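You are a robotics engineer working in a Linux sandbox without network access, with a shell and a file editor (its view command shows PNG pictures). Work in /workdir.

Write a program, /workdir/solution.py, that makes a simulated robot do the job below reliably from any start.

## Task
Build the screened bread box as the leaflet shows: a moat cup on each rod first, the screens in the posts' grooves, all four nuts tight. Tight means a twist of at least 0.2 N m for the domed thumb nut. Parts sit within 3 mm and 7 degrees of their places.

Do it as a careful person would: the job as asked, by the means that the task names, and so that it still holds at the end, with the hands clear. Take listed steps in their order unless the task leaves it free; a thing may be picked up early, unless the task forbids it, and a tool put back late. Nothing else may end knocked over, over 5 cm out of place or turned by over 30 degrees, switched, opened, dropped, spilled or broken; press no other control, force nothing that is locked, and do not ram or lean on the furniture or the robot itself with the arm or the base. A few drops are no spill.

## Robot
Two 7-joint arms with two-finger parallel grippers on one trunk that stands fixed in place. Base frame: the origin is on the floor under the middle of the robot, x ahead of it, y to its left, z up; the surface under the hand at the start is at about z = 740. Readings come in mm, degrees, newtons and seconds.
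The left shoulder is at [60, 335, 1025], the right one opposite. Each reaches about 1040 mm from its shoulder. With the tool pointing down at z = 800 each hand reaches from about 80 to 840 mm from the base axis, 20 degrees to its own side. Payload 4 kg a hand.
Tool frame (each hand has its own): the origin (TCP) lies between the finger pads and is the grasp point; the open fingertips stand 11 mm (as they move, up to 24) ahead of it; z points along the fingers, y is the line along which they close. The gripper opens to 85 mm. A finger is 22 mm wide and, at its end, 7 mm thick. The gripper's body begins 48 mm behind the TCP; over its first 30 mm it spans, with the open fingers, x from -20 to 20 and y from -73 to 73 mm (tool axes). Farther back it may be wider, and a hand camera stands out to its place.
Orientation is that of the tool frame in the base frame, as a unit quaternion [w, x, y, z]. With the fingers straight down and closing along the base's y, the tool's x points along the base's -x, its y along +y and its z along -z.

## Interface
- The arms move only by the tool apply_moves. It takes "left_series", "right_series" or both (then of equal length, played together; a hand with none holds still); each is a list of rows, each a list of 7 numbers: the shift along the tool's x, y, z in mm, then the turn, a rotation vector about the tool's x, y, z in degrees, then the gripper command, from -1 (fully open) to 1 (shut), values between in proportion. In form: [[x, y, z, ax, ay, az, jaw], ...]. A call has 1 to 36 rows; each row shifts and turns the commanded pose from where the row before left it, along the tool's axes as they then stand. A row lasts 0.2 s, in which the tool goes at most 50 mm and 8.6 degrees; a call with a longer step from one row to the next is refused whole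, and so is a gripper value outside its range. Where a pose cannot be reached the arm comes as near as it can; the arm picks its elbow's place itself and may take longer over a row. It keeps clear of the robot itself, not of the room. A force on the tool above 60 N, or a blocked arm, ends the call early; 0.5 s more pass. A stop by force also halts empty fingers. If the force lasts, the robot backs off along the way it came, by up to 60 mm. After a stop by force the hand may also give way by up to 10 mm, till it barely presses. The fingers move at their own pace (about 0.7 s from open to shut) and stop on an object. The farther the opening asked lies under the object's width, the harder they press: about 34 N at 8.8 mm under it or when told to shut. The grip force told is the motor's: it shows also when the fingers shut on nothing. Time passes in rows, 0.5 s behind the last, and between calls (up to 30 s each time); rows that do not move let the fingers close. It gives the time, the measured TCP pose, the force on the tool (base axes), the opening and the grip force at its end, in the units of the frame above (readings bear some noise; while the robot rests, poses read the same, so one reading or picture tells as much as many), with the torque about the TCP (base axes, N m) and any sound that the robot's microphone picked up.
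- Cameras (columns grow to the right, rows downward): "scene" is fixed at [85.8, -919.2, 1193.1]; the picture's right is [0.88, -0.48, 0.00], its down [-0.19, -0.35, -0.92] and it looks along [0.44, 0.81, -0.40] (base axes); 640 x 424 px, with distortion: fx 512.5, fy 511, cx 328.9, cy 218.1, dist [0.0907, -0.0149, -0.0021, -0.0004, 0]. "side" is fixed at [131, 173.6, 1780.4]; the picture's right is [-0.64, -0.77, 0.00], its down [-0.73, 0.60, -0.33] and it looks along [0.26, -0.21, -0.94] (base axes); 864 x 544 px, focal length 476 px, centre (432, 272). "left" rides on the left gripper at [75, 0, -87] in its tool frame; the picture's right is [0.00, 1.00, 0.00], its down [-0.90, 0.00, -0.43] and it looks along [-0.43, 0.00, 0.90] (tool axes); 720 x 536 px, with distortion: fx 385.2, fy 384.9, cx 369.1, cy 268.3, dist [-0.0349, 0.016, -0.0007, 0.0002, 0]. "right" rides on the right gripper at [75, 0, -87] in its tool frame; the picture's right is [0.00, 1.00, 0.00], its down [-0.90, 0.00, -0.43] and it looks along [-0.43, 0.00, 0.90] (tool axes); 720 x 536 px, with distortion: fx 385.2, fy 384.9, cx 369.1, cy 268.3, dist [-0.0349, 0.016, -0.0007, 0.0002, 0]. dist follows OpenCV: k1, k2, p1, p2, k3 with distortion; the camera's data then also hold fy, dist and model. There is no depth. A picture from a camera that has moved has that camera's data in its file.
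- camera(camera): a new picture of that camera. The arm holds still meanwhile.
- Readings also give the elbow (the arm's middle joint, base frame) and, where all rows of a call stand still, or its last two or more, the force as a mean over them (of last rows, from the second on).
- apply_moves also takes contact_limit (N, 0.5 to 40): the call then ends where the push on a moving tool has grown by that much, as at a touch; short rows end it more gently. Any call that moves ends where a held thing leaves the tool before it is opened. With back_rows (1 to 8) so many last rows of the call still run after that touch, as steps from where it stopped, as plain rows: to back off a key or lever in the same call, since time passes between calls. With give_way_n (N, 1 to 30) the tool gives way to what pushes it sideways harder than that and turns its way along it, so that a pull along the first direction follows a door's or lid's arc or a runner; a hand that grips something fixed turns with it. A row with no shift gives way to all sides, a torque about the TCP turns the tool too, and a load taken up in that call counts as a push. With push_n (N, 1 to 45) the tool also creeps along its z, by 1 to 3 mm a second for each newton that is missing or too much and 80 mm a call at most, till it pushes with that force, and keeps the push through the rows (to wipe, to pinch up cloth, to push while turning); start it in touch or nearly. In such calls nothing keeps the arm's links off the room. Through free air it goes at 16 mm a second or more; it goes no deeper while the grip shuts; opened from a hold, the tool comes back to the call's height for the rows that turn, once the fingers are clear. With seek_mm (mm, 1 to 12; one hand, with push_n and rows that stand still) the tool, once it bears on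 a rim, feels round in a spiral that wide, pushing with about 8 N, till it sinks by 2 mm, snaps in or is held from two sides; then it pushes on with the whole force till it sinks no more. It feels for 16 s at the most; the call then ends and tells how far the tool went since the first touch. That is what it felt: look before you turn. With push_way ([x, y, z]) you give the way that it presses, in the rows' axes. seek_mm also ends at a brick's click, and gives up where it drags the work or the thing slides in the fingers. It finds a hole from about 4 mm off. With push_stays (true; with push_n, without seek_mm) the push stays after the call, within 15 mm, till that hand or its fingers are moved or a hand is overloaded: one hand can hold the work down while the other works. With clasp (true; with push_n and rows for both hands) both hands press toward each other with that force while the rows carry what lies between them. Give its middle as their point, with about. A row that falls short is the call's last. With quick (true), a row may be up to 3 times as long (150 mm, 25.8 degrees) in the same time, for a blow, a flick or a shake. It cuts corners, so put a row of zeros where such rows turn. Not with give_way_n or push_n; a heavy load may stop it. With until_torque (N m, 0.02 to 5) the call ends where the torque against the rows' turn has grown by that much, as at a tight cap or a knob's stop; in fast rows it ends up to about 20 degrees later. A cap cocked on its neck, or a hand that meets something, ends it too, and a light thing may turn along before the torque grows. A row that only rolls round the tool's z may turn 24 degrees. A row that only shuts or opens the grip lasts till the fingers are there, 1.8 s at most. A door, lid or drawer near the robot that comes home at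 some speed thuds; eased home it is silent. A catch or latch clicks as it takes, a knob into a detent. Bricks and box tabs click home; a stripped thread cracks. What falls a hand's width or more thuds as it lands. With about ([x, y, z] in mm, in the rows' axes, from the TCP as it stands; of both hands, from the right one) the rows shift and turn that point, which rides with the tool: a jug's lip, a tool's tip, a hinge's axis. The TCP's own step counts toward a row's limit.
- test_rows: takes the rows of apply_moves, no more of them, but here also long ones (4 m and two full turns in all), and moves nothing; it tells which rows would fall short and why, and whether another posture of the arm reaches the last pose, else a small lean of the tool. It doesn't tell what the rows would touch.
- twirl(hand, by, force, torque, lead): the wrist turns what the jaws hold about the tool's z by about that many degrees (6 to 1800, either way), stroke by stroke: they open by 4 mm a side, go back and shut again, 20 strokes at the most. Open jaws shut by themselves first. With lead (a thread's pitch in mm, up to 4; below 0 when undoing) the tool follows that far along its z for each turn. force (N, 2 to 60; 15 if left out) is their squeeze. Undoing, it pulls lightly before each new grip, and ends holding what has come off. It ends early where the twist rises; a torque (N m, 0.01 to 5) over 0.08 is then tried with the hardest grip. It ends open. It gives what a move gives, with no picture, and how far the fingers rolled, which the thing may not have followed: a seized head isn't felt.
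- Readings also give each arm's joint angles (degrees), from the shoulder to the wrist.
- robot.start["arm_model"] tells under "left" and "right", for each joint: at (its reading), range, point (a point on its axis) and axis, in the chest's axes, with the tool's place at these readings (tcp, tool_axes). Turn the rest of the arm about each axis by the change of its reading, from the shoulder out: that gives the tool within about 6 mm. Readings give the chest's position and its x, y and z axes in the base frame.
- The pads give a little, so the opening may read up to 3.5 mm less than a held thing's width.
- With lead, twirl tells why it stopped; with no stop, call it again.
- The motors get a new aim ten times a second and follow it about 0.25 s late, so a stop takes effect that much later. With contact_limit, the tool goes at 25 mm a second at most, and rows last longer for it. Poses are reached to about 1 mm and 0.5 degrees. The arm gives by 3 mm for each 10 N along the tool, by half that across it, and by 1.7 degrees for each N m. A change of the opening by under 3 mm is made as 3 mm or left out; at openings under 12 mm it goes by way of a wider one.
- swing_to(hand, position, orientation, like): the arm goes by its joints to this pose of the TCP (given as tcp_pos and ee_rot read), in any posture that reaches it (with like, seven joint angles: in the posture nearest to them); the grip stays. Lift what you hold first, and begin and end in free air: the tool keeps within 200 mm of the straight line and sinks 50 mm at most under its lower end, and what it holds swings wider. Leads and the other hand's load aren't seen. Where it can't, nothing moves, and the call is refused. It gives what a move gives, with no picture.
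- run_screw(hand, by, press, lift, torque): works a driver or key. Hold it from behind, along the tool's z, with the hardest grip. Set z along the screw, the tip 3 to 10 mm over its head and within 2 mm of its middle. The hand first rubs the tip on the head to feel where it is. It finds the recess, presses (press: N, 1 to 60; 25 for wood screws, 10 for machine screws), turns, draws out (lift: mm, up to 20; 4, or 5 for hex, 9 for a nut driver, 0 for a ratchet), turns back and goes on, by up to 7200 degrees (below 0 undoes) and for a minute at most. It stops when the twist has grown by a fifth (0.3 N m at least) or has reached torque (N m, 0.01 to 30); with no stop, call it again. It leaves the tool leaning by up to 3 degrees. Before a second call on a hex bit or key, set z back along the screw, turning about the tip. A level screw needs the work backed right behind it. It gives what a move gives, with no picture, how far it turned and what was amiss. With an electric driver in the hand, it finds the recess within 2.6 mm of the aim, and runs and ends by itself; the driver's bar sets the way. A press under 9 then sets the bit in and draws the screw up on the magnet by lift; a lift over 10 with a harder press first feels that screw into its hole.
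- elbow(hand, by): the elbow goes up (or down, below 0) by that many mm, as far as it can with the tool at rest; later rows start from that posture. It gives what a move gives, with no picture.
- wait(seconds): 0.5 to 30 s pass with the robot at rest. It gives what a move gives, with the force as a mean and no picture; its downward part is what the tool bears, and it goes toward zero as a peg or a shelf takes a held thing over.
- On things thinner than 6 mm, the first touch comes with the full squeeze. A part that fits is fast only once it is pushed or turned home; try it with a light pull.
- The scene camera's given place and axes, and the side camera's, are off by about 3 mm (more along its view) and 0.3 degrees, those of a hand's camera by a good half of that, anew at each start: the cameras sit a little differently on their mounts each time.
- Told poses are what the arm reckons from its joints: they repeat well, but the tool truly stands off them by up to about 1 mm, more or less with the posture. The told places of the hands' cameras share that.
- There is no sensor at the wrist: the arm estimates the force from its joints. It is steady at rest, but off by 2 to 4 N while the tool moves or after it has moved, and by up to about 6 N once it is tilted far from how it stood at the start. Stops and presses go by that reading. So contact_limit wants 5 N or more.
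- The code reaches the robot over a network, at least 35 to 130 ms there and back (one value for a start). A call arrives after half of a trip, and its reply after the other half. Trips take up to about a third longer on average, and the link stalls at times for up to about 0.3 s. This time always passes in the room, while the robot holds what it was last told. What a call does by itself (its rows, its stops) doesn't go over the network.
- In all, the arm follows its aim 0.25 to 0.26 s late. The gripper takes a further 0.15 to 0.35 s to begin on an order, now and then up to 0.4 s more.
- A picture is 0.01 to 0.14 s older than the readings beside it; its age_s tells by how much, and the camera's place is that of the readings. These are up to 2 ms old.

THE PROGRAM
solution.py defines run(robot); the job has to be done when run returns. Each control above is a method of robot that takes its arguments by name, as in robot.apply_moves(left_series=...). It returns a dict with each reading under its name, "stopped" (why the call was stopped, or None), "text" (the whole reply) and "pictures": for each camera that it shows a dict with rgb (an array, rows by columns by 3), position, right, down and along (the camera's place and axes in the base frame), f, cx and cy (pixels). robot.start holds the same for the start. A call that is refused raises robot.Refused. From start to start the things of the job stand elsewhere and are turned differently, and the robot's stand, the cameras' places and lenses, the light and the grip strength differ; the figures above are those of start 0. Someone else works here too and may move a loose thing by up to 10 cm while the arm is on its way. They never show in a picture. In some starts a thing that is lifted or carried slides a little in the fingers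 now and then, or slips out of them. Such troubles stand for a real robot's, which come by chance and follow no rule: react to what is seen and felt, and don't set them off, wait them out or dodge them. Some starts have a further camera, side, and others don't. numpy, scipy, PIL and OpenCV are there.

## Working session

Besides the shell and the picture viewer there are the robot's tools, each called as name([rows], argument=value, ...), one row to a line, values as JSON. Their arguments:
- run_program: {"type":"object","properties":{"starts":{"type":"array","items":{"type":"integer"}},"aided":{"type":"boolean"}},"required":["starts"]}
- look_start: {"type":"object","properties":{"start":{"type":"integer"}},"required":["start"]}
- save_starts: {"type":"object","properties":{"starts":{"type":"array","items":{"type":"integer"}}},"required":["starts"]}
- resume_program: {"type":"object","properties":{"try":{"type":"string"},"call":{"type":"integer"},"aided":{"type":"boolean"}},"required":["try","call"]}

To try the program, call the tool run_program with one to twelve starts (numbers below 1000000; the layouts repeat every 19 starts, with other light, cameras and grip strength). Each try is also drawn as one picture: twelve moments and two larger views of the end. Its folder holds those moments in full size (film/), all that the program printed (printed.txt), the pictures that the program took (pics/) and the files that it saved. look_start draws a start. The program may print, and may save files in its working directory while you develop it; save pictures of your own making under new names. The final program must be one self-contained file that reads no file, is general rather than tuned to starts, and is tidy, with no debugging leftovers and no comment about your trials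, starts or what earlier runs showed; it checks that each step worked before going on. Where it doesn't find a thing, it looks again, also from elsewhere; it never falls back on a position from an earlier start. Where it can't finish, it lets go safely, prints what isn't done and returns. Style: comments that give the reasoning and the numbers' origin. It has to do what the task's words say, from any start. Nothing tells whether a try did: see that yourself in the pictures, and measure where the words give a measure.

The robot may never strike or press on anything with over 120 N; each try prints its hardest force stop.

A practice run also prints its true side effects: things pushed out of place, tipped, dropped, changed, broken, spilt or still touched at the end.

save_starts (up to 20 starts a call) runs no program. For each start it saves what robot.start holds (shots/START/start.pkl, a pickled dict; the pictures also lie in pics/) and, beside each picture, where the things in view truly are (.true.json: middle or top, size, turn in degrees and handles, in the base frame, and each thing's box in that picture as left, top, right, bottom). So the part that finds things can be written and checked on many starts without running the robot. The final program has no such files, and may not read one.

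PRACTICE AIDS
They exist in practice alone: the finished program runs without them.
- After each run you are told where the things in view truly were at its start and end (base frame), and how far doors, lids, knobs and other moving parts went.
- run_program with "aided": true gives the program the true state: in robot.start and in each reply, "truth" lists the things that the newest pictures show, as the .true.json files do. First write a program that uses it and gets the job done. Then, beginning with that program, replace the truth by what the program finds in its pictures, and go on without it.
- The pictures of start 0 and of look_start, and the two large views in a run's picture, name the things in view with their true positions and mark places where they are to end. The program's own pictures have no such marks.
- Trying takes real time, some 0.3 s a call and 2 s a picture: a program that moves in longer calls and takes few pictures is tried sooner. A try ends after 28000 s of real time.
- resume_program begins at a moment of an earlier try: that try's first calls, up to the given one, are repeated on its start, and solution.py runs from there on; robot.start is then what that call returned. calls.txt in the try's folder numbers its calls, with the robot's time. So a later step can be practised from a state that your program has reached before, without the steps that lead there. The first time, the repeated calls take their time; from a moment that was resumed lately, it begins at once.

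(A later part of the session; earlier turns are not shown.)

```bash
cd /workdir; ls; wc src/*; cat src/a_geo.py src/b_shapes.py
```

```text
base.py
calib.py
dev.py
exp
fits.pkl
kin_test.py
lib_dev.py
mk.sh
mont.py
pics
rec.py
runs
shots
solution.py
src
start0
t.py
t2.py
truths.txt
v1.png
v2.png
xkin.py
xstart.py
  154   785  5522 src/a_geo.py
  101   749  5449 src/b_shapes.py
  210  1263 10174 src/c_arm.py
  300  2008 15376 src/d_sight.py
   82   727  4625 src/e_steps.py
  155  1005  7720 src/f_plan.py
 1002  6537 48866 total
"""Builds the screened bread box: cups, floor, posts, screens, roof, nuts.

Lengths are in mm and angles in degrees, in the base frame unless a comment says otherwise.
Every part goes the same way: find it, plan grip and path, look again from close by, take it,
line it up with its seat as both hand cameras see it, feel it down, let go, and look at the result.
"""
import collections
import itertools

import cv2
import numpy as np
from scipy.spatial.transform import Rotation

X, Y, Z = np.eye(3)


class Trouble(Exception):
    """A step did not work out; the text says what was seen or felt."""


# ------------------------------------------------------------------ poses (4 x 4 matrices)

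def shift(x=0.0, y=0.0, z=0.0):
    pose = np.eye(4)
    pose[:3, 3] = x, y, z
    return pose


def turn(axis, degrees=1.0):
    """The rotation by the rotation vector axis * degrees."""
    pose = np.eye(4)
    pose[:3, :3] = Rotation.from_rotvec(np.radians(np.multiply(axis, degrees))).as_matrix()
    return pose


def frame(origin, x, z):
    """The pose at origin whose z axis is z and whose x axis is as near to x as can be."""
    z = unit(z)
    y = unit(np.cross(z, x))
    pose = shift(*origin)
    pose[:3, :3] = np.column_stack([np.cross(y, z), y, z])
    return pose


def unit(v):
    return v / np.maximum(np.linalg.norm(v, axis=-1, keepdims=True), 1e-9)


def inv(pose):
    return np.linalg.inv(pose)


def moved(pose, points):
    return points @ pose[:3, :3].T + pose[:3, 3]


def upright(position, yaw):
    return shift(*position) @ turn(Z, yaw)


def downward(yaw, lean=0.0):
    """The tool pointing down, then leaning so that it points toward the bearing yaw.
    With a lean above 0 the hand camera is on the low side."""
    return turn(Z, yaw) @ turn(Y, 180 - lean)


def yaw_of(pose):
    return np.degrees(np.arctan2(pose[1, 0], pose[0, 0]))


def tilt_of(pose):
    return np.degrees(np.arccos(np.clip(pose[2, 2], -1, 1)))


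def wrap(angle, period=360):
    return (angle + period / 2) % period - period / 2


def at_height(pose, z):
    return shift(z=z - pose[2, 3]) @ pose


def difference(pose, other):
    """The shift and the rotation vector (base axes) that lead from other to pose."""
    spin = Rotation.from_matrix(pose[:3, :3] @ other[:3, :3].T).as_rotvec(degrees=True)
    return np.r_[pose[:3, 3] - other[:3, 3], spin]


def nudged(pose, change):
    """The reverse of difference: pose, shifted and turned about its own origin."""
    result = turn(change[3:]) @ pose
    result[:3, 3] = pose[:3, 3] + change[:3]
    return result


def steps(start, end, mm, degrees):
    """Poses on the straight way from start to end, at most mm and degrees apart."""
    change = difference(end, start)
    count = int(max(np.linalg.norm(change[:3]) / mm, np.linalg.norm(change[3:]) / degrees)) + 1
    return [nudged(start, change * k / count) for k in range(1, count + 1)]


# ------------------------------------------------------------------ boxes
# A box is a 5 x 3 array: its middle, its three axes and its half sizes.

def box(x, y, z):
    """The box that spans the given ranges; a single number stands for plus and minus it."""
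    ranges = np.array([(-r, r) if np.isscalar(r) else r for r in (x, y, z)], float)
    return np.vstack([ranges.mean(1), np.eye(3), abs(ranges[:, 1] - ranges[:, 0]) / 2])


def beam(a, b, half_width, half_depth):
    """The box along the line from a to b."""
    a, b = np.asarray(a, float), np.asarray(b, float)
    along = unit(b - a)
    across = unit(np.cross(along, np.cross(X + 1e-3 * Y, along)))
    size = np.broadcast_arrays(half_width, half_depth, np.linalg.norm(b - a, axis=-1) / 2)
    return np.stack([(a + b) / 2, across, np.cross(along, across), along, np.stack(size, -1)], -2)


def placed(poses, boxes):
    """The boxes carried to a pose, or to each of many."""
    poses, boxes = np.asarray(poses)[..., None, :, :], np.asarray(boxes)
    result = boxes @ np.swapaxes(poses[..., :3, :3], -1, -2)
    result[..., 0, :] += poses[..., :3, 3]
    result[..., 4, :] = boxes[:, 4]
    return result


def clearance(moving, fixed, cap=40.0):
    """For each set of boxes in moving, the least gap to a fixed box (separating axis test)."""
    flat = moving.reshape(-1, 5, 3)
    local = np.einsum('kij,nkj->nki', fixed[:, 1:4], flat[:, None, 0] - fixed[:, 0])
    apart = np.linalg.norm(np.maximum(abs(local) - fixed[:, 4], 0), axis=2)
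    i, k = np.nonzero(apart - np.linalg.norm(flat[:, 4], axis=1)[:, None] < cap)
    a, b = flat[i], fixed[k]
    crossed = np.cross(a[:, 1:4, None], b[:, None, 1:4]).reshape(-1, 9, 3)
    axes = np.concatenate([a[:, 1:4], b[:, 1:4], unit(crossed)], 1)
    gap = abs(axes @ (a[:, 0] - b[:, 0])[..., None])
    for each in a, b:
        gap -= abs(axes @ each[:, 1:4].transpose(0, 2, 1)) @ each[:, 4, :, None]
    least = np.full(len(flat), cap)
    np.minimum.at(least, i, gap.max((1, 2), initial=-cap))
    return least.reshape(moving.shape[:-2]).min(-1)


def hidden(eye, points, boxes):
    """Which points have a box between themselves and the eye. The boxes count as a little
    smaller than they are, so that none hides the edges on its own near side."""
    start = np.einsum('kij,kj->ki', boxes[:, 1:4], eye - boxes[:, 0])
    way = np.einsum('kij,nj->nki', boxes[:, 1:4], points - eye) + 1e-9
    half = np.copysign(np.maximum(boxes[:, 4] - 0.15, 0), way)
    enter, leave = ((-half - start) / way).max(2), ((half - start) / way).min(2)
    return ((enter < leave) & (enter < 1) & (leave > 0.1)).any(1)


# ------------------------------------------------------------------ the kit
# Sizes were measured in hand camera pictures. A part's origin is the middle of its underside.

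TABLE = 740.0
ROD_TIP, PLINTH_TOP = 181.0, 16.0                       # over the table
RODS = np.array([(90.0, 70), (90, -70), (-90, -70), (-90, 70)])
SIDE_BY_SIDE = turn(X, 90)                               # lays a prism's axis along y


def rectangle(x, y):
    return np.array([(x, y), (-x, y), (-x, -y), (x, -y)], float)


def circle(radius, middle=(0, 0)):
    count = 12 if radius < 5 else 32
    angles = np.arange(count) * 2 * np.pi / count
    return middle + radius / np.cos(np.pi / count) * np.column_stack([np.cos(angles), np.sin(angles)])


def prism(outline, low, high, parts='top foot sides', pose=np.eye(4), spacing=2.5):
    """Samples along the edges of an upright prism; a hole has its outline clockwise.
    A sample is a 5 x 3 array: the point, the edge's direction, the normals of the two faces that
    meet there, and flags (an edge of a round side shows only as its contour; the top outline)."""
    corners = np.column_stack([outline, np.zeros(len(outline))])
    ahead = np.roll(corners, -1, 0)
    normals = np.cross(unit(ahead - corners), Z)
    edges = []
    for a, b, normal, before in zip(corners, ahead, normals, np.roll(normals, 1, 0)):
        if 'top' in parts:
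            edges.append((a + high * Z, b + high * Z, Z, normal, (0, 1, 0)))
        if 'foot' in parts:
            edges.append((a + low * Z, b + low * Z, -Z, normal, (0, 0, 0)))
        if 'sides' in parts:
            edges.append((a + low * Z, a + high * Z, before, normal, (before @ normal > 0.5, 0, 0)))
    samples = []
    for a, b, one, other, flags in edges:
        count = max(round(np.linalg.norm(b - a) / spacing), 1)
        samples += [(a + (b - a) * (k + 0.5) / count, unit(b - a), one, other, flags) for k in range(count)]
    return placed(pose, np.array(samples, float))


def disc_boxes(radius, heights):
    """Boxes that together make the octagon inside a cylinder."""
    bar = box(radius * np.cos(np.pi / 8), radius * np.sin(np.pi / 8), heights)[None]
    return [placed(turn(Z, 45 * k), bar)[0] for k in range(4)]


def holes(height):
    return [prism(circle(3.8, rod)[::-1], 0, height, 'top') for rod in RODS]


class Shape:
    """A kind of thing: the edges to measure it by, boxes for what it hides and blocks, and the
    turn about its z axis after which it looks the same (0 for a round thing). It is first
    spotted by a patch of colour: (colour, half length, half width, height) of a top face."""

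    def __init__(self, name, period, patch, edges, boxes):
        self.name, self.period, self.patch = name, period, patch
        self.edges, self.boxes = np.concatenate(edges), np.array(boxes)
        self.height = (self.boxes[:, 0, 2] + self.boxes[:, 4, 2]).max()


def screen_shape(name, half):
    window = shift(z=51.7) @ SIDE_BY_SIDE
    return Shape(name, 180, ('pine', half, 3, 104),
                 [prism(rectangle(half, 3), 0, 104, spacing=4),
                  prism(rectangle(half - 10.6, 41.6)[::-1], -3, 3, 'top foot', window, 6)],
                 [box(half, 3, (0, 104))])


PLINTH = Shape('plinth', 180, ('wood', 118, 98, PLINTH_TOP),
               [prism(rectangle(117.5, 97.5), 1.2, 15.3, 'top foot', spacing=6)]
               + [prism(circle(2.8, rod), PLINTH_TOP, 180.5, 'top sides', spacing=5) for rod in RODS],
               [box(117.5, 97.5, (1.2, 15.3))]
               + [box((x - 2, x + 2), (y - 2, y + 2), (PLINTH_TOP, ROD_TIP)) for x, y in RODS])
CUP = Shape('cup', 0, ('teal', 23, 23, 16),
            [prism(circle(22.75), 0, 16.5), prism(circle(20)[::-1], 0, 16.5, 'top'),
             prism(circle(7.85), 4, 32.2, 'top sides'), prism(circle(3.5)[::-1], 0, 32.2, 'top')],
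            disc_boxes(22.7, (0, 16.5)) + disc_boxes(7.8, (0, 32)))
FLOOR = Shape('floor board', 180, ('wood', 105, 85, 12),
              [prism(rectangle(105, 85), 0.1, 12.7, 'top foot', spacing=6),
               prism(rectangle(101.5, 81.5)[::-1], 8, 12.7, 'top', spacing=6)] + holes(8),
              [box(105, 85, (0, 8))] + [box(105, (s * 81.5, s * 85), (8, 12.7)) for s in (1, -1)]
              + [box((s * 101.5, s * 105), 85, (8, 12.7)) for s in (1, -1)])
POST = Shape('post', 360, ('wood', 11, 11, 105),     # its grooves face its +x and +y
             [prism(np.array([(-11, -11), (11, -11), (11, -3.7), (6, -3.7), (6, 3.7), (11, 3.7), (11, 11),
                              (3.7, 11), (3.7, 6), (-3.7, 6), (-3.7, 11), (-11, 11)]), 0, 105),
              prism(circle(3.75)[::-1], 0, 105, 'top')],
             [box((-11, 6), (-11, 6), (0, 105)), box((3.7, 11), (3.7, 11), (0, 105)),
              box(11, (-11, -3.7), (0, 105)), box((-11, -3.7), 11, (0, 105))])
LONG_SCREEN, SHORT_SCREEN = screen_shape('long screen', 83), screen_shape('short screen', 63)
ROOF = Shape('roof', 360, ('wood', 61, 46, 14),   # the hatch's knob lies toward its -y
             [prism(rectangle(105.3, 85.3), 0, 8, 'top foot', spacing=6),
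              prism(rectangle(60.8, 45.8), 8, 14, 'top', spacing=6),
              prism(circle(7.1, (0, -28)), 14, 32, 'top')] + holes(8),
             [box(105, 85, (0, 8)), box(61, (-46, 54), (8, 14)), box(5, (-33, -23), (14, 32))])
NUT = Shape('nut', 0, ('brass', 12.5, 12.5, 14),
            [prism(circle(12.3), 0, 14.3)],
            disc_boxes(12.3, (0, 14)) + disc_boxes(7, (0, 19)))
```

```bash
cd /workdir; cat src/c_arm.py
```

```text
# ------------------------------------------------------------------ the robot

CAMERA = frame((75, 0, -87), Y, np.array([-0.4309, 0, 0.9024]))   # in the tool frame, as told
HOME = np.array([-25.0, 12, 0, 80, 0, 88, 0])   # joints: hand high, drawn in, off to its own side
FULL_OPENING = 85.0
TOOL_SPREAD = [0.25] * 3 + [0.04] * 3    # of a told pose against others of a like posture
MOUNT_SPREAD = [2.0] * 3 + [0.25] * 3    # told: a good half of 3 mm and 0.3 degrees
TRUNK = box((-200, 110), 230, (0, 1000))


def fingertip(opening):
    """How far the fingertips stand ahead of the TCP. They swing on 57 mm links: the told
    11 mm when open, 24 mm when nearly shut."""
    return np.sqrt(57 ** 2 - (opening / 2 - 5.4) ** 2) - 32.7


def finger_boxes(opening):
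    tip, half = fingertip(opening), opening / 2
    boxes = []
    for s in 1, -1:
        boxes += [box(11, (s * half, s * (half + 7)), (tip - 37, tip)),
                  box(11, (s * half, s * (half + 12)), (tip - 37, tip - 8))]
    return np.array(boxes)


def linkage_boxes(opening):
    """Knuckles and finger links: told sizes, and outlines measured in pictures of the hand."""
    tip, half, knuckle = fingertip(opening), opening / 2, 63 + opening / 8.5
    boxes = [box(20, knuckle, (-78, -56)), box(20, knuckle - 8, (-56, -48))]
    for s in 1, -1:
        boxes += [box(19, (s * (half + 1), s * (half + 22)), (tip - 56, tip - 37)),
                  beam((0, s * (half + 22), tip - 45), (0, s * (knuckle - 6), -55), 14, 8)]
    return np.array(boxes)


BODY = np.array([box(38, 38, (-170, -78)), box(44, 44, (-350, -170)),               # gripper, wrist
                 box((62, 106), 16, (-115, -76)), box((38, 75), 16, (-128, -98)),   # camera, bracket
                 box((-53, -28), 18, (-120, -78)), box((0, 85), 45, (-170, -133))])  # plug, housing


def hand_boxes(opening):
    return np.concatenate([finger_boxes(opening), linkage_boxes(opening), BODY])


class Chain:
    """The joints of one arm, reckoned for many postures at once."""

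    def __init__(self, model, chest):
        self.at = np.array(model['at'], float)
        self.range = np.array(model['range'], float)
        self.points = moved(chest, np.array(model['point'], float))
        self.axes = unit(np.array(model['axis'], float)) @ chest[:3, :3].T
        x, _, z = np.array(model['tool_axes'], float)
        self.tool = chest @ frame(model['tcp'], x, z)

    def forward(self, joints):
        """The tool's poses, and the points and axes of the joints."""
        angles = np.radians(joints - self.at)[:, :, None, None]
        pose = np.tile(np.eye(4), (len(joints), 1, 1))
        points, axes = np.empty((2, len(joints), 7, 3))
        for k, (point, axis) in enumerate(zip(self.points, self.axes)):
            points[:, k] = pose[:, :3, :3] @ point + pose[:, :3, 3]
            axes[:, k] = pose[:, :3, :3] @ axis
            cross = np.cross(np.eye(3), axis)
            pose[:, :3, :3] = pose[:, :3, :3] @ (np.eye(3) + np.sin(angles[:, k]) * cross
                                                 + (1 - np.cos(angles[:, k])) * (cross @ cross))
            pose[:, :3, 3] = points[:, k] - pose[:, :3, :3] @ point
        return pose @ self.tool, points, axes

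    def toward(self, joints, goal, damping=1e-3):
        """One least-motion step toward the goal, which is how the arm's own controller moves,
        and the miss before it (mm; a radian counts as 300 mm)."""
        pose, points, axes = self.forward(joints)
        spin = Rotation.from_matrix(goal[:3, :3] @ pose[:, :3, :3].transpose(0, 2, 1)).as_rotvec()
        miss = np.concatenate([(goal[:3, 3] - pose[:, :3, 3]) / 300, spin], 1)
        columns = np.concatenate([np.cross(axes, pose[:, None, :3, 3] - points) / 300, axes], 2)
        square = columns.transpose(0, 2, 1) @ columns + damping * np.eye(6)
        step = (columns @ np.linalg.solve(square, miss[..., None]))[..., 0]
        step /= np.maximum(1, 2 * abs(step).max(1, keepdims=True))
        return joints + np.degrees(step), 300 * np.linalg.norm(miss, axis=1)

    def ease(self, joints):
        """Degrees left to the nearest joint limit, or to the upright upper arm, near which
        the shoulder would have to spin."""
        room = np.minimum(joints - self.range[:, 0], self.range[:, 1] - joints).min(-1)
        return np.minimum(room, joints[..., 1] + 3)

    def postures(self, goal):
        """A spread of postures for a pose, with shoulder and wrist bent the same way as at
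        home, so that a swing between any two needs no flip."""
        low, high = (-100, 10, -130, 60, -90, 40, -170), (70, 80, 130, 110, 90, 100, 170)
        joints = np.random.default_rng(0).uniform(low, high, (70, 7))
        for damping in [3e-2] * 10 + [1e-4] * 10:
            joints, miss = self.toward(joints, goal, damping)
        joints = wrap(joints)
        return joints[(miss < 1) & (self.ease(joints) > 3) & (joints[:, 5] > 0) & (abs(joints[:, 0]) < 125)]

    def follow(self, joints, poses):
        """The postures that the arm would pass along the poses, and the least ease on the way."""
        trace, ease = [], self.ease(joints)
        for goal in poses:
            for _ in range(3):
                joints, miss = self.toward(joints, goal)
            ease = np.minimum(ease, np.where(miss < 2, self.ease(joints), -miss))
            trace.append(joints)
        return np.array(trace), ease

    def links(self, joints):
        """Forearm and upper arm (its outer two thirds) as boxes 90 mm thick."""
        _, points, _ = self.forward(joints)
        shoulder, elbow, wrist = points[:, 1], points[:, 3], points[:, 5]
        return np.stack([beam(elbow, wrist, 45, 45), beam((2 * shoulder + elbow) / 3, elbow, 45, 45)], 1)


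class Arm:
    """One arm: its readings, its moves and its camera."""

    def __init__(self, robot, name, state):
        self.robot, self.name, self.state = robot, name, state
        x, _, z = np.array(state['chest axes'], float)
        self.chain = Chain(state['arm_model'][name], frame(state['chest position'], x, z))
        self.side = 1 if name == 'left' else -1
        self.aim = self.pose             # the commanded pose, from which rows are counted
        self.opening = self.width        # the commanded opening
        self.link = Link(self.pose, TOOL_SPREAD)     # the true pose, as far as pictures tell it
        self.mount = Link(CAMERA, MOUNT_SPREAD)
        self.other = None

    @property
    def pose(self):
        w, x, y, z = self.state[self.name + '_ee_rot']
        pose = shift(*self.state[self.name + '_tcp_pos'])
        pose[:3, :3] = Rotation.from_quat([x, y, z, w]).as_matrix()
        return pose

    @property
    def joints(self):
        return np.array(self.state[self.name + '_joint angles'], float)

    @property
    def width(self):
        return min(self.state[self.name + '_width'], FULL_OPENING)

    def boxes(self):
        return np.concatenate([placed(self.link.pose, hand_boxes(self.width)),
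                               self.chain.links(self.joints[None])[0]])

    def call(self, control, **arguments):
        reply = getattr(self.robot, control)(**arguments)
        self.state.update(reply)
        self.link = Link(self.pose, TOOL_SPREAD)
        return reply['stopped']

    def look(self):
        picture = self.robot.camera(camera=self.name)['pictures'][self.name]
        # The camera's place is told more finely than the tool's.
        told = frame(picture['position'], picture['right'], picture['along'])
        self.link.pose = self.link.expected = told @ inv(CAMERA)
        return Shot(picture, self)

    def move(self, *goals, opening=None, mm=40, degrees=8, touch=None):
        """Goes straight from goal to goal; with touch, only until the push has grown by so many
        newtons. Returns why it stopped early, or None."""
        if opening is not None:
            self.opening = opening
        poses = [self.aim]
        for goal in goals:
            poses += steps(poses[-1], goal, mm, degrees)
        rows = [[*map(float, difference(inv(a) @ b, np.eye(4))), 1 - 2 * float(self.opening) / FULL_OPENING]
                for a, b in zip(poses, poses[1:])]
        limit = {} if touch is None else {'contact_limit': touch}
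        for first in range(0, len(rows), 36):
            stopped = self.call('apply_moves', **{self.name + '_series': rows[first:first + 36]}, **limit)
            if stopped:
                self.aim = self.pose
                if 'line' in stopped:    # the commanded pose stays on the rows' line
                    fine = [p for a, b in zip(poses, poses[1:]) for p in steps(a, b, 0.2, 0.2)]
                    self.aim = min(fine, key=lambda p: np.linalg.norm(difference(p, self.aim)))
                return stopped
        self.aim = poses[-1]
        return None

    def go(self, *goals, **options):
        """A move through free air, which has to arrive."""
        stopped = self.move(*goals, **options)
        miss = difference(self.pose, self.aim)
        if stopped or np.linalg.norm(miss[:3]) > 5 or np.linalg.norm(miss[3:]) > 3:
            self.aim = self.pose
            raise Trouble(f'the {self.name} hand did not arrive: {stopped or miss.round(1)}')

    def grip(self, opening):
        self.move(self.aim, opening=opening)

    def swing(self, joints):
        """Goes by the joints to a posture; in two halves where the whole swing is refused."""
        goal = self.chain.forward(joints[None])[0][0]
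        x, y, z, w = map(float, Rotation.from_matrix(goal[:3, :3]).as_quat())
        try:
            stopped = self.call('swing_to', hand=self.name, position=goal[:3, 3].tolist(),
                                orientation=[w, x, y, z], like=joints.tolist())
        except self.robot.Refused as refusal:
            if abs(joints - self.joints).max() < 25:
                raise Trouble(f'the {self.name} arm cannot swing: {refusal}')
            self.swing((self.joints + joints) / 2)
            return self.swing(joints)
        self.aim = self.pose if stopped else goal
        if stopped:
            raise Trouble(f'the {self.name} arm was stopped in a swing: {stopped}')
```

```bash
cd /workdir; cat src/d_sight.py
```

```text
# ------------------------------------------------------------------ measuring in pictures

# Range of hue (degrees), range of saturation and least value, wide enough for the cameras' casts.
COLOURS = {'wood': ((8, 29), (0.22, 1), 0.1), 'pine': ((28, 41), (0.3, 0.62), 0.5),
           'brass': ((30, 70), (0.4, 1), 0.1), 'teal': ((172, 210), (0.2, 1), 0.05),
           'card': ((10, 72), (0, 0.25), 0.3), 'table': ((50, 145), (0.07, 0.3), 0.3)}
TABLE_TINT = np.array([0.89, 1, 0.86])     # red, green and blue of the table top, mean of many cameras


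def coloured(rgb, colour):
    hue, saturation, value = cv2.split(cv2.cvtColor(rgb, cv2.COLOR_RGB2HSV))
    (low, high), (pale, deep), dark = COLOURS[colour]
    return (hue > low) & (hue < high) & (saturation >= pale) & (saturation <= deep) & (value > dark)


class Link:
    """A pose relative to the link before it in a chain, with where it is expected and by how
    much it may be off that (shifts and turns along its own axes, as standard deviations)."""

    def __init__(self, pose, spread):
        self.pose, self.expected, self.spread = pose, pose, np.array(spread, float)


def chained(links):
    """The pose of each link of a chain in the base frame."""
    return list(itertools.accumulate((link.pose for link in links), np.matmul))


class Thing:
    """A thing that lies on the table, sits on another thing, or is held by an arm."""

    def __init__(self, shape, pose, spread, carrier=None):
        self.shape, self.link, self.carrier = shape, Link(pose, spread), carrier

    def links(self, shot=None):
        if self.carrier is None:
            return [self.link]
        held_then = shot is not None and self.carrier in shot.tools
        return [shot.tools[self.carrier] if held_then else self.carrier.link, self.link]

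    @property
    def pose(self):
        return chained(self.links())[-1]

    def boxes(self, shot=None):
        return placed(chained(self.links(shot))[-1], self.shape.boxes)


class Shot:
    """A hand camera's picture, with the arms as they stood."""

    def __init__(self, picture, arm):
        self.focal = np.array([picture['f'], picture['fy']])
        self.centre, self.distortion = np.array([picture['cx'], picture['cy']]), picture['dist']
        self.tools = {each: each.link for each in (arm, arm.other)}
        self.links = [arm.link, arm.mount]
        self.arms = np.concatenate([placed(arm.link.pose, hand_boxes(arm.width)[:-len(BODY)]), arm.other.boxes()])
        self.rgb = picture['rgb']
        # The lens blurs light, not pixel values: only with the gamma undone do edges lie true.
        self.light = cv2.GaussianBlur((self.rgb.astype(np.float32) / 255) ** 2.2, (0, 0), 0.6)

    @property
    def pose(self):
        return chained(self.links)[-1]

    def project(self, points):
        """Pixels of points, and whether they lie in the picture."""
        local = moved(inv(self.pose), points)
        xy = np.clip(local[..., :2] / np.maximum(local[..., 2:], 1), -2, 2)
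        k1, k2, p1, p2, k3 = self.distortion
        r2 = (xy ** 2).sum(-1, keepdims=True)
        xy = xy * (1 + r2 * (k1 + r2 * (k2 + r2 * k3)) + 2 * xy @ [[p2], [p1]]) + r2 * [p2, p1]
        pixels = xy * self.focal + self.centre
        inside = (pixels > 3) & (pixels < np.array(self.rgb.shape[1::-1]) - 4)
        return pixels, inside.all(-1) & (local[..., 2] > 20)

    def colour_at(self, colour, points):
        """For a grid of points: whether the picture has the colour there, and whether it shows them."""
        rgb = cv2.GaussianBlur(self.rgb, (3, 3), 0).astype(np.float32) / 255
        table = rgb[coloured(rgb, 'table')][::20]
        if len(table) > 1000:        # the table top serves to take out the camera's colour cast
            rgb *= TABLE_TINT / np.median(table / table[:, 1:2], 0)
        mask = coloured(rgb, colour)
        pixels, inside = self.project(points)
        coarse = points[::6, ::6]
        free = ~hidden(self.pose[:3, 3], coarse.reshape(-1, 3), self.arms).reshape(coarse.shape[:2])
        shown = inside & free.repeat(6, 0).repeat(6, 1)[:len(points), :points.shape[1]]
        return sample(mask.astype(np.float32), pixels) * shown, shown


def sample(image, pixels):
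    return cv2.remap(image, pixels.astype(np.float32), None, cv2.INTER_LINEAR, borderMode=cv2.BORDER_REPLICATE)


class Sighting:
    """The edges of one thing that should show in one shot, and for each of their samples the
    strongest edges that the picture has within reach (pixels) across it."""

    def __init__(self, thing, shot, screening, reach):
        links, camera = thing.links(shot), shot.pose
        pose, eye = chained(links)[-1], camera[:3, 3]
        edges = placed(pose, thing.shape.edges)
        facing = (edges[:, 2:4] @ (eye - edges[:, 0])[..., None])[..., 0] > 0
        keep = np.where(edges[:, 4, 0] > 0, facing[:, 0] != facing[:, 1], facing.any(1))
        keep[keep] = shot.project(edges[keep, 0])[1]
        keep[keep] = ~hidden(eye, edges[keep, 0], screening)
        points, ways = edges[keep, 0], edges[keep, 1]
        self.thing, self.shot, self.index, self.count = thing, shot, np.flatnonzero(keep), len(points)
        if not self.count:
            return
        self.pixels = shot.project(points)[0]
        run = shot.project(points + ways)[0] - self.pixels
        along = unit(run)
        self.across = along[:, ::-1] * (1, -1)
        # Samples that crowd within 4 pixels, or lie on an inner crease, count for less.
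        self.share = np.minimum(np.linalg.norm(run, axis=1) * 0.7, 1) * np.where(facing[keep].all(1), 0.5, 1)
        self.offsets, self.strengths = self.peaks(along, reach)

        # How each sample moves across its edge (pixels) with each link of the two chains.
        slope = np.column_stack([((shot.project(points + 0.1 * axis)[0] - self.pixels) * self.across).sum(1)
                                 for axis in (X, Y, Z)]) * 10
        self.slopes = {}
        for sign, chain in (1, links), (-1, shot.links):
            for link, at in zip(chain, chained(chain)):
                block = np.hstack([slope @ at[:3, :3], np.radians(np.cross(points - at[:3, 3], slope)) @ at[:3, :3]])
                self.slopes[link] = self.slopes.get(link, 0) + sign * block

    def peaks(self, along, reach):
        ticks = np.arange(-reach - 1, reach + 1.1, 0.5)
        line = self.pixels[:, None] + ticks[:, None] * self.across[:, None]
        strips = [sample(self.shot.light, line + side * along[:, None]) for side in (-1.5, 0, 1.5)]
        mean = sum(strips) / 3
        rise = np.linalg.norm(mean[:, 2:] - mean[:, :-2], axis=2)
        slant = np.linalg.norm(strips[2] - strips[0], axis=2)[:, 2:-2] / 3
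        left, middle, right = rise[:, :-2], rise[:, 1:-1], rise[:, 2:]
        power = np.where((middle > left) & (middle >= right), np.maximum(middle - 1.5 * slant, 0), 0)
        where = ticks[2:-2] + 0.25 * (left - right) / np.minimum(left - 2 * middle + right, -1e-6)
        power *= 9 * (mean[:, 2:-2].mean(2) + 0.003) ** -0.75       # so that edges in shade count alike
        best = np.argsort(-power, axis=1)[:, :2 + int(reach) // 2]
        power = np.take_along_axis(power, best, 1)
        return np.take_along_axis(where, best, 1), power ** 2 / (power ** 2 + 1)   # grain gives about 0.25

    def pull(self, moves, blur):
        """For samples moved by so many pixels: how well each sits on an edge, and where that is."""
        weights = self.strengths * np.exp(-0.5 * ((self.offsets - moves[..., None]) / blur) ** 2)
        return weights.max(-1), (weights * self.offsets).sum(-1) / (weights.sum(-1) + 1e-9)


def sightings(things, shots, others, reach):
    found = []
    for shot in shots:
        screening = np.concatenate([shot.arms, solid({*things, *others}, shot)])
        found += [Sighting(thing, shot, screening, reach) for thing in things]
    return [each for each in found if each.count > 3]


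def agreement(seen):
    """The share of the edges in view that the pictures bear out."""
    total = sum(each.share.sum() for each in seen)
    return sum(each.share @ each.pull(np.zeros(1), 1.0)[0] for each in seen) / (total + 3)


def evidence(seen):
    """How many edge samples are borne out, beyond the quarter that would be by chance."""
    return (agreement(seen) - 0.25) * sum(each.share.sum() for each in seen)


def step_link(link, change):
    link.pose = link.pose @ nudged(np.eye(4), change)


def search(things, shots, others, spread):
    """Moves the first thing, and the rest that sit on it, to where their edges match best, within
    about spread (six standard deviations)."""
    link, seen = things[0].link, sightings(things, shots, others, 14)
    if not seen:
        return
    slopes = [each.slopes[link] * spread for each in seen]
    tries = np.random.default_rng(0).normal(size=(300, 6)) * np.linspace(0, 1.3, 300)[:, None]
    for blur, kept in (2.5, 40), (2.0, 20), (1.5, 20), (1.2, 10), (1.0, 10), (0.8, 1):
        normal, pull, score = np.eye(6), 0, -0.5 * (tries ** 2).sum(1)
        for each, slope in zip(seen, slopes):
            match, target = each.pull(tries @ slope.T, blur)
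            weight = each.share * match / (match + 0.1)
            normal = normal + (weight[:, None] * slope.T) @ slope
            pull, score = pull + (weight * target) @ slope, score + match @ each.share
        tries = np.linalg.solve(normal, pull[..., None])[np.argsort(-score)[:kept], :, 0]
    step_link(link, tries[0] * spread)


def fit(things, shots, others=(), blurs=(1.5, 1.0, 0.7)):
    """Adjusts things, tools and camera mounts together so that the things' edges fall on the
    pictures' edges, each within its spread. Returns the sightings as they then are."""
    for blur in blurs:
        seen = sightings(things, shots, others, 2 + 2 * blur)
        links = list(dict.fromkeys(link for each in seen for link in each.slopes))
        if not links:
            return seen
        columns = [np.concatenate([6 * links.index(link) + np.arange(6) for link in each.slopes]) for each in seen]
        slopes = [np.hstack(list(each.slopes.values())) for each in seen]
        stiffness = np.concatenate([link.spread for link in links]) ** -2
        back = np.concatenate([difference(inv(link.pose) @ link.expected, np.eye(4)) for link in links])
        change = np.zeros(len(back))
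        for _ in range(4):
            normal, pull = np.diag(stiffness), stiffness * back
            for each, slope, column in zip(seen, slopes, columns):
                match, target = each.pull(slope @ change[column], blur)
                weight = each.share * match / (match + 0.1)     # a sample is good to about a pixel
                normal[np.ix_(column, column)] += (weight * slope.T) @ slope
                pull[column] += (weight * target) @ slope
            change = np.linalg.solve(normal, pull)
        for link, part in zip(links, change.reshape(-1, 6)):
            step_link(link, part)
    return sightings(things, shots, others, 3)


# ------------------------------------------------------------------ finding things

def colour_map(colour, z, shots, middle, reach, step):
    """A level grid, and the share of the shots that have the colour at each of its points.
    The shots agree only on what truly lies at that height."""
    xs, ys = (np.arange(m - r, m + r, step) for m, r in zip(middle, np.broadcast_to(reach, 2)))
    grid = np.stack(np.meshgrid(xs, ys, [z], indexing='ij'), -1)[:, :, 0]
    votes, views = np.sum([shot.colour_at(colour, grid) for shot in shots], 0, dtype=np.float32)
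    return grid, votes / (views + 0.5)


def spot(shape, foot, shots, middle, reach, count):
    """The likeliest rough poses of an upright thing, by its patch of colour, with their scores."""
    colour, length, width, height = shape.patch
    step, band = (3, 12) if width > 30 else (1.5, 5)
    grid, shares = colour_map(colour, foot + height, shots, middle, np.add(reach, length), step)

    def outside(x, y, yaw):
        c, s = np.cos(np.radians(yaw)), np.sin(np.radians(yaw))
        square = np.maximum(abs(c * x + s * y) - length, abs(c * y - s * x) - width)
        return square if shape.period else np.hypot(x, y) - length

    half = int((1.5 * length + band) / step)
    x, y = np.mgrid[-half:half + 1, -half:half + 1] * step
    best, yaws = np.full((2, *shares.shape), -1, np.float32)
    for yaw in np.arange(0, 90 if length == width else 180, min(100 / length, 10)) if shape.period else [0]:
        out = outside(x, y, yaw)
        inner, outer = (out < 0) & (out > -2 * band), (out > 0) & (out < band)
        score = cv2.filter2D(shares, -1, inner / inner.sum() - outer / outer.sum(), borderType=cv2.BORDER_CONSTANT)
        yaws[score > best], best = yaw, np.maximum(best, score)
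    found = []
    while len(found) < count and best.max() > 0.15:
        peak = np.unravel_index(best.argmax(), best.shape)
        found.append((upright(grid[peak] - height * Z, yaws[peak]), best[peak]))
        best[outside(*(grid - grid[peak])[..., :2].transpose(2, 0, 1), yaws[peak]) < 6] = -1
    return found


def resting(shape):
    """The spread of a thing that stands on a level support."""
    return [20, 20, 0.5, 0.1, 0.1, 10 if shape.period else 0.01]


def find(shape, foot, shots, others, middle, reach, count=1):
    """Up to count things of a shape that stand at the height foot, away from the others."""
    _, length, width, _ = shape.patch
    rough = np.array([max(2.5, length / 12), 2.5, 0.1, 0.01, 0.01, min(100 / length, 8) if shape.period else 0.01])
    ranked = []
    for pose, colour in spot(shape, foot, shots, middle, reach, 2 * count + 6):
        for extra in range(0, shape.period or 1, 90 if length == width else 180):
            thing = Thing(shape, pose @ turn(Z, extra), resting(shape))
            if clearance(thing.boxes()[None], solid(others))[0] < -4:
                break
            search([thing], shots, others, rough)
            seen = sightings([thing], shots, others, 3)
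            if agreement(seen) < 0.27:
                break
            ranked.append((colour * evidence(seen), thing))
    found = []
    for _, thing in sorted(ranked, key=lambda entry: -entry[0]):
        if len(found) < count and clearance(thing.boxes()[None], solid(found))[0] > -2:
            thing.link.expected = thing.link.pose
            found.append(thing)
    return found


def solid(things, shot=None):
    return np.concatenate([np.empty((0, 5, 3))] + [thing.boxes(shot) for thing in things])


def stands(shots, plinth):
    """Boxes for the two card stands behind the work, from where their bases begin. The taller
    one is 265 mm high and its top edge hangs 28 mm behind the front of its base."""
    x, y = plinth.pose[:2, 3]
    grid, shares = colour_map('card', TABLE + 3, shots, (x + 260, y), (170, 400), 5)
    bases = cv2.morphologyEx((shares > 0.45).astype(np.uint8), cv2.MORPH_OPEN, np.ones((3, 9), np.uint8))
    fronts = np.where(bases, grid[..., 0], np.inf).min(0).reshape(8, -1).min(1)
    # The outer strips go on beyond the table, where the room's floor has the colour of card.
    fronts[[0, -1]] = fronts[[1, -2]]
    fronts = np.minimum(fronts, np.median(fronts) + 20)
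    return [box((front + 15, front + 300), (y - 400 + 100 * k, y - 300 + 100 * k), (TABLE, TABLE + 275))
            for k, front in enumerate(fronts) if np.isfinite(front)]
```

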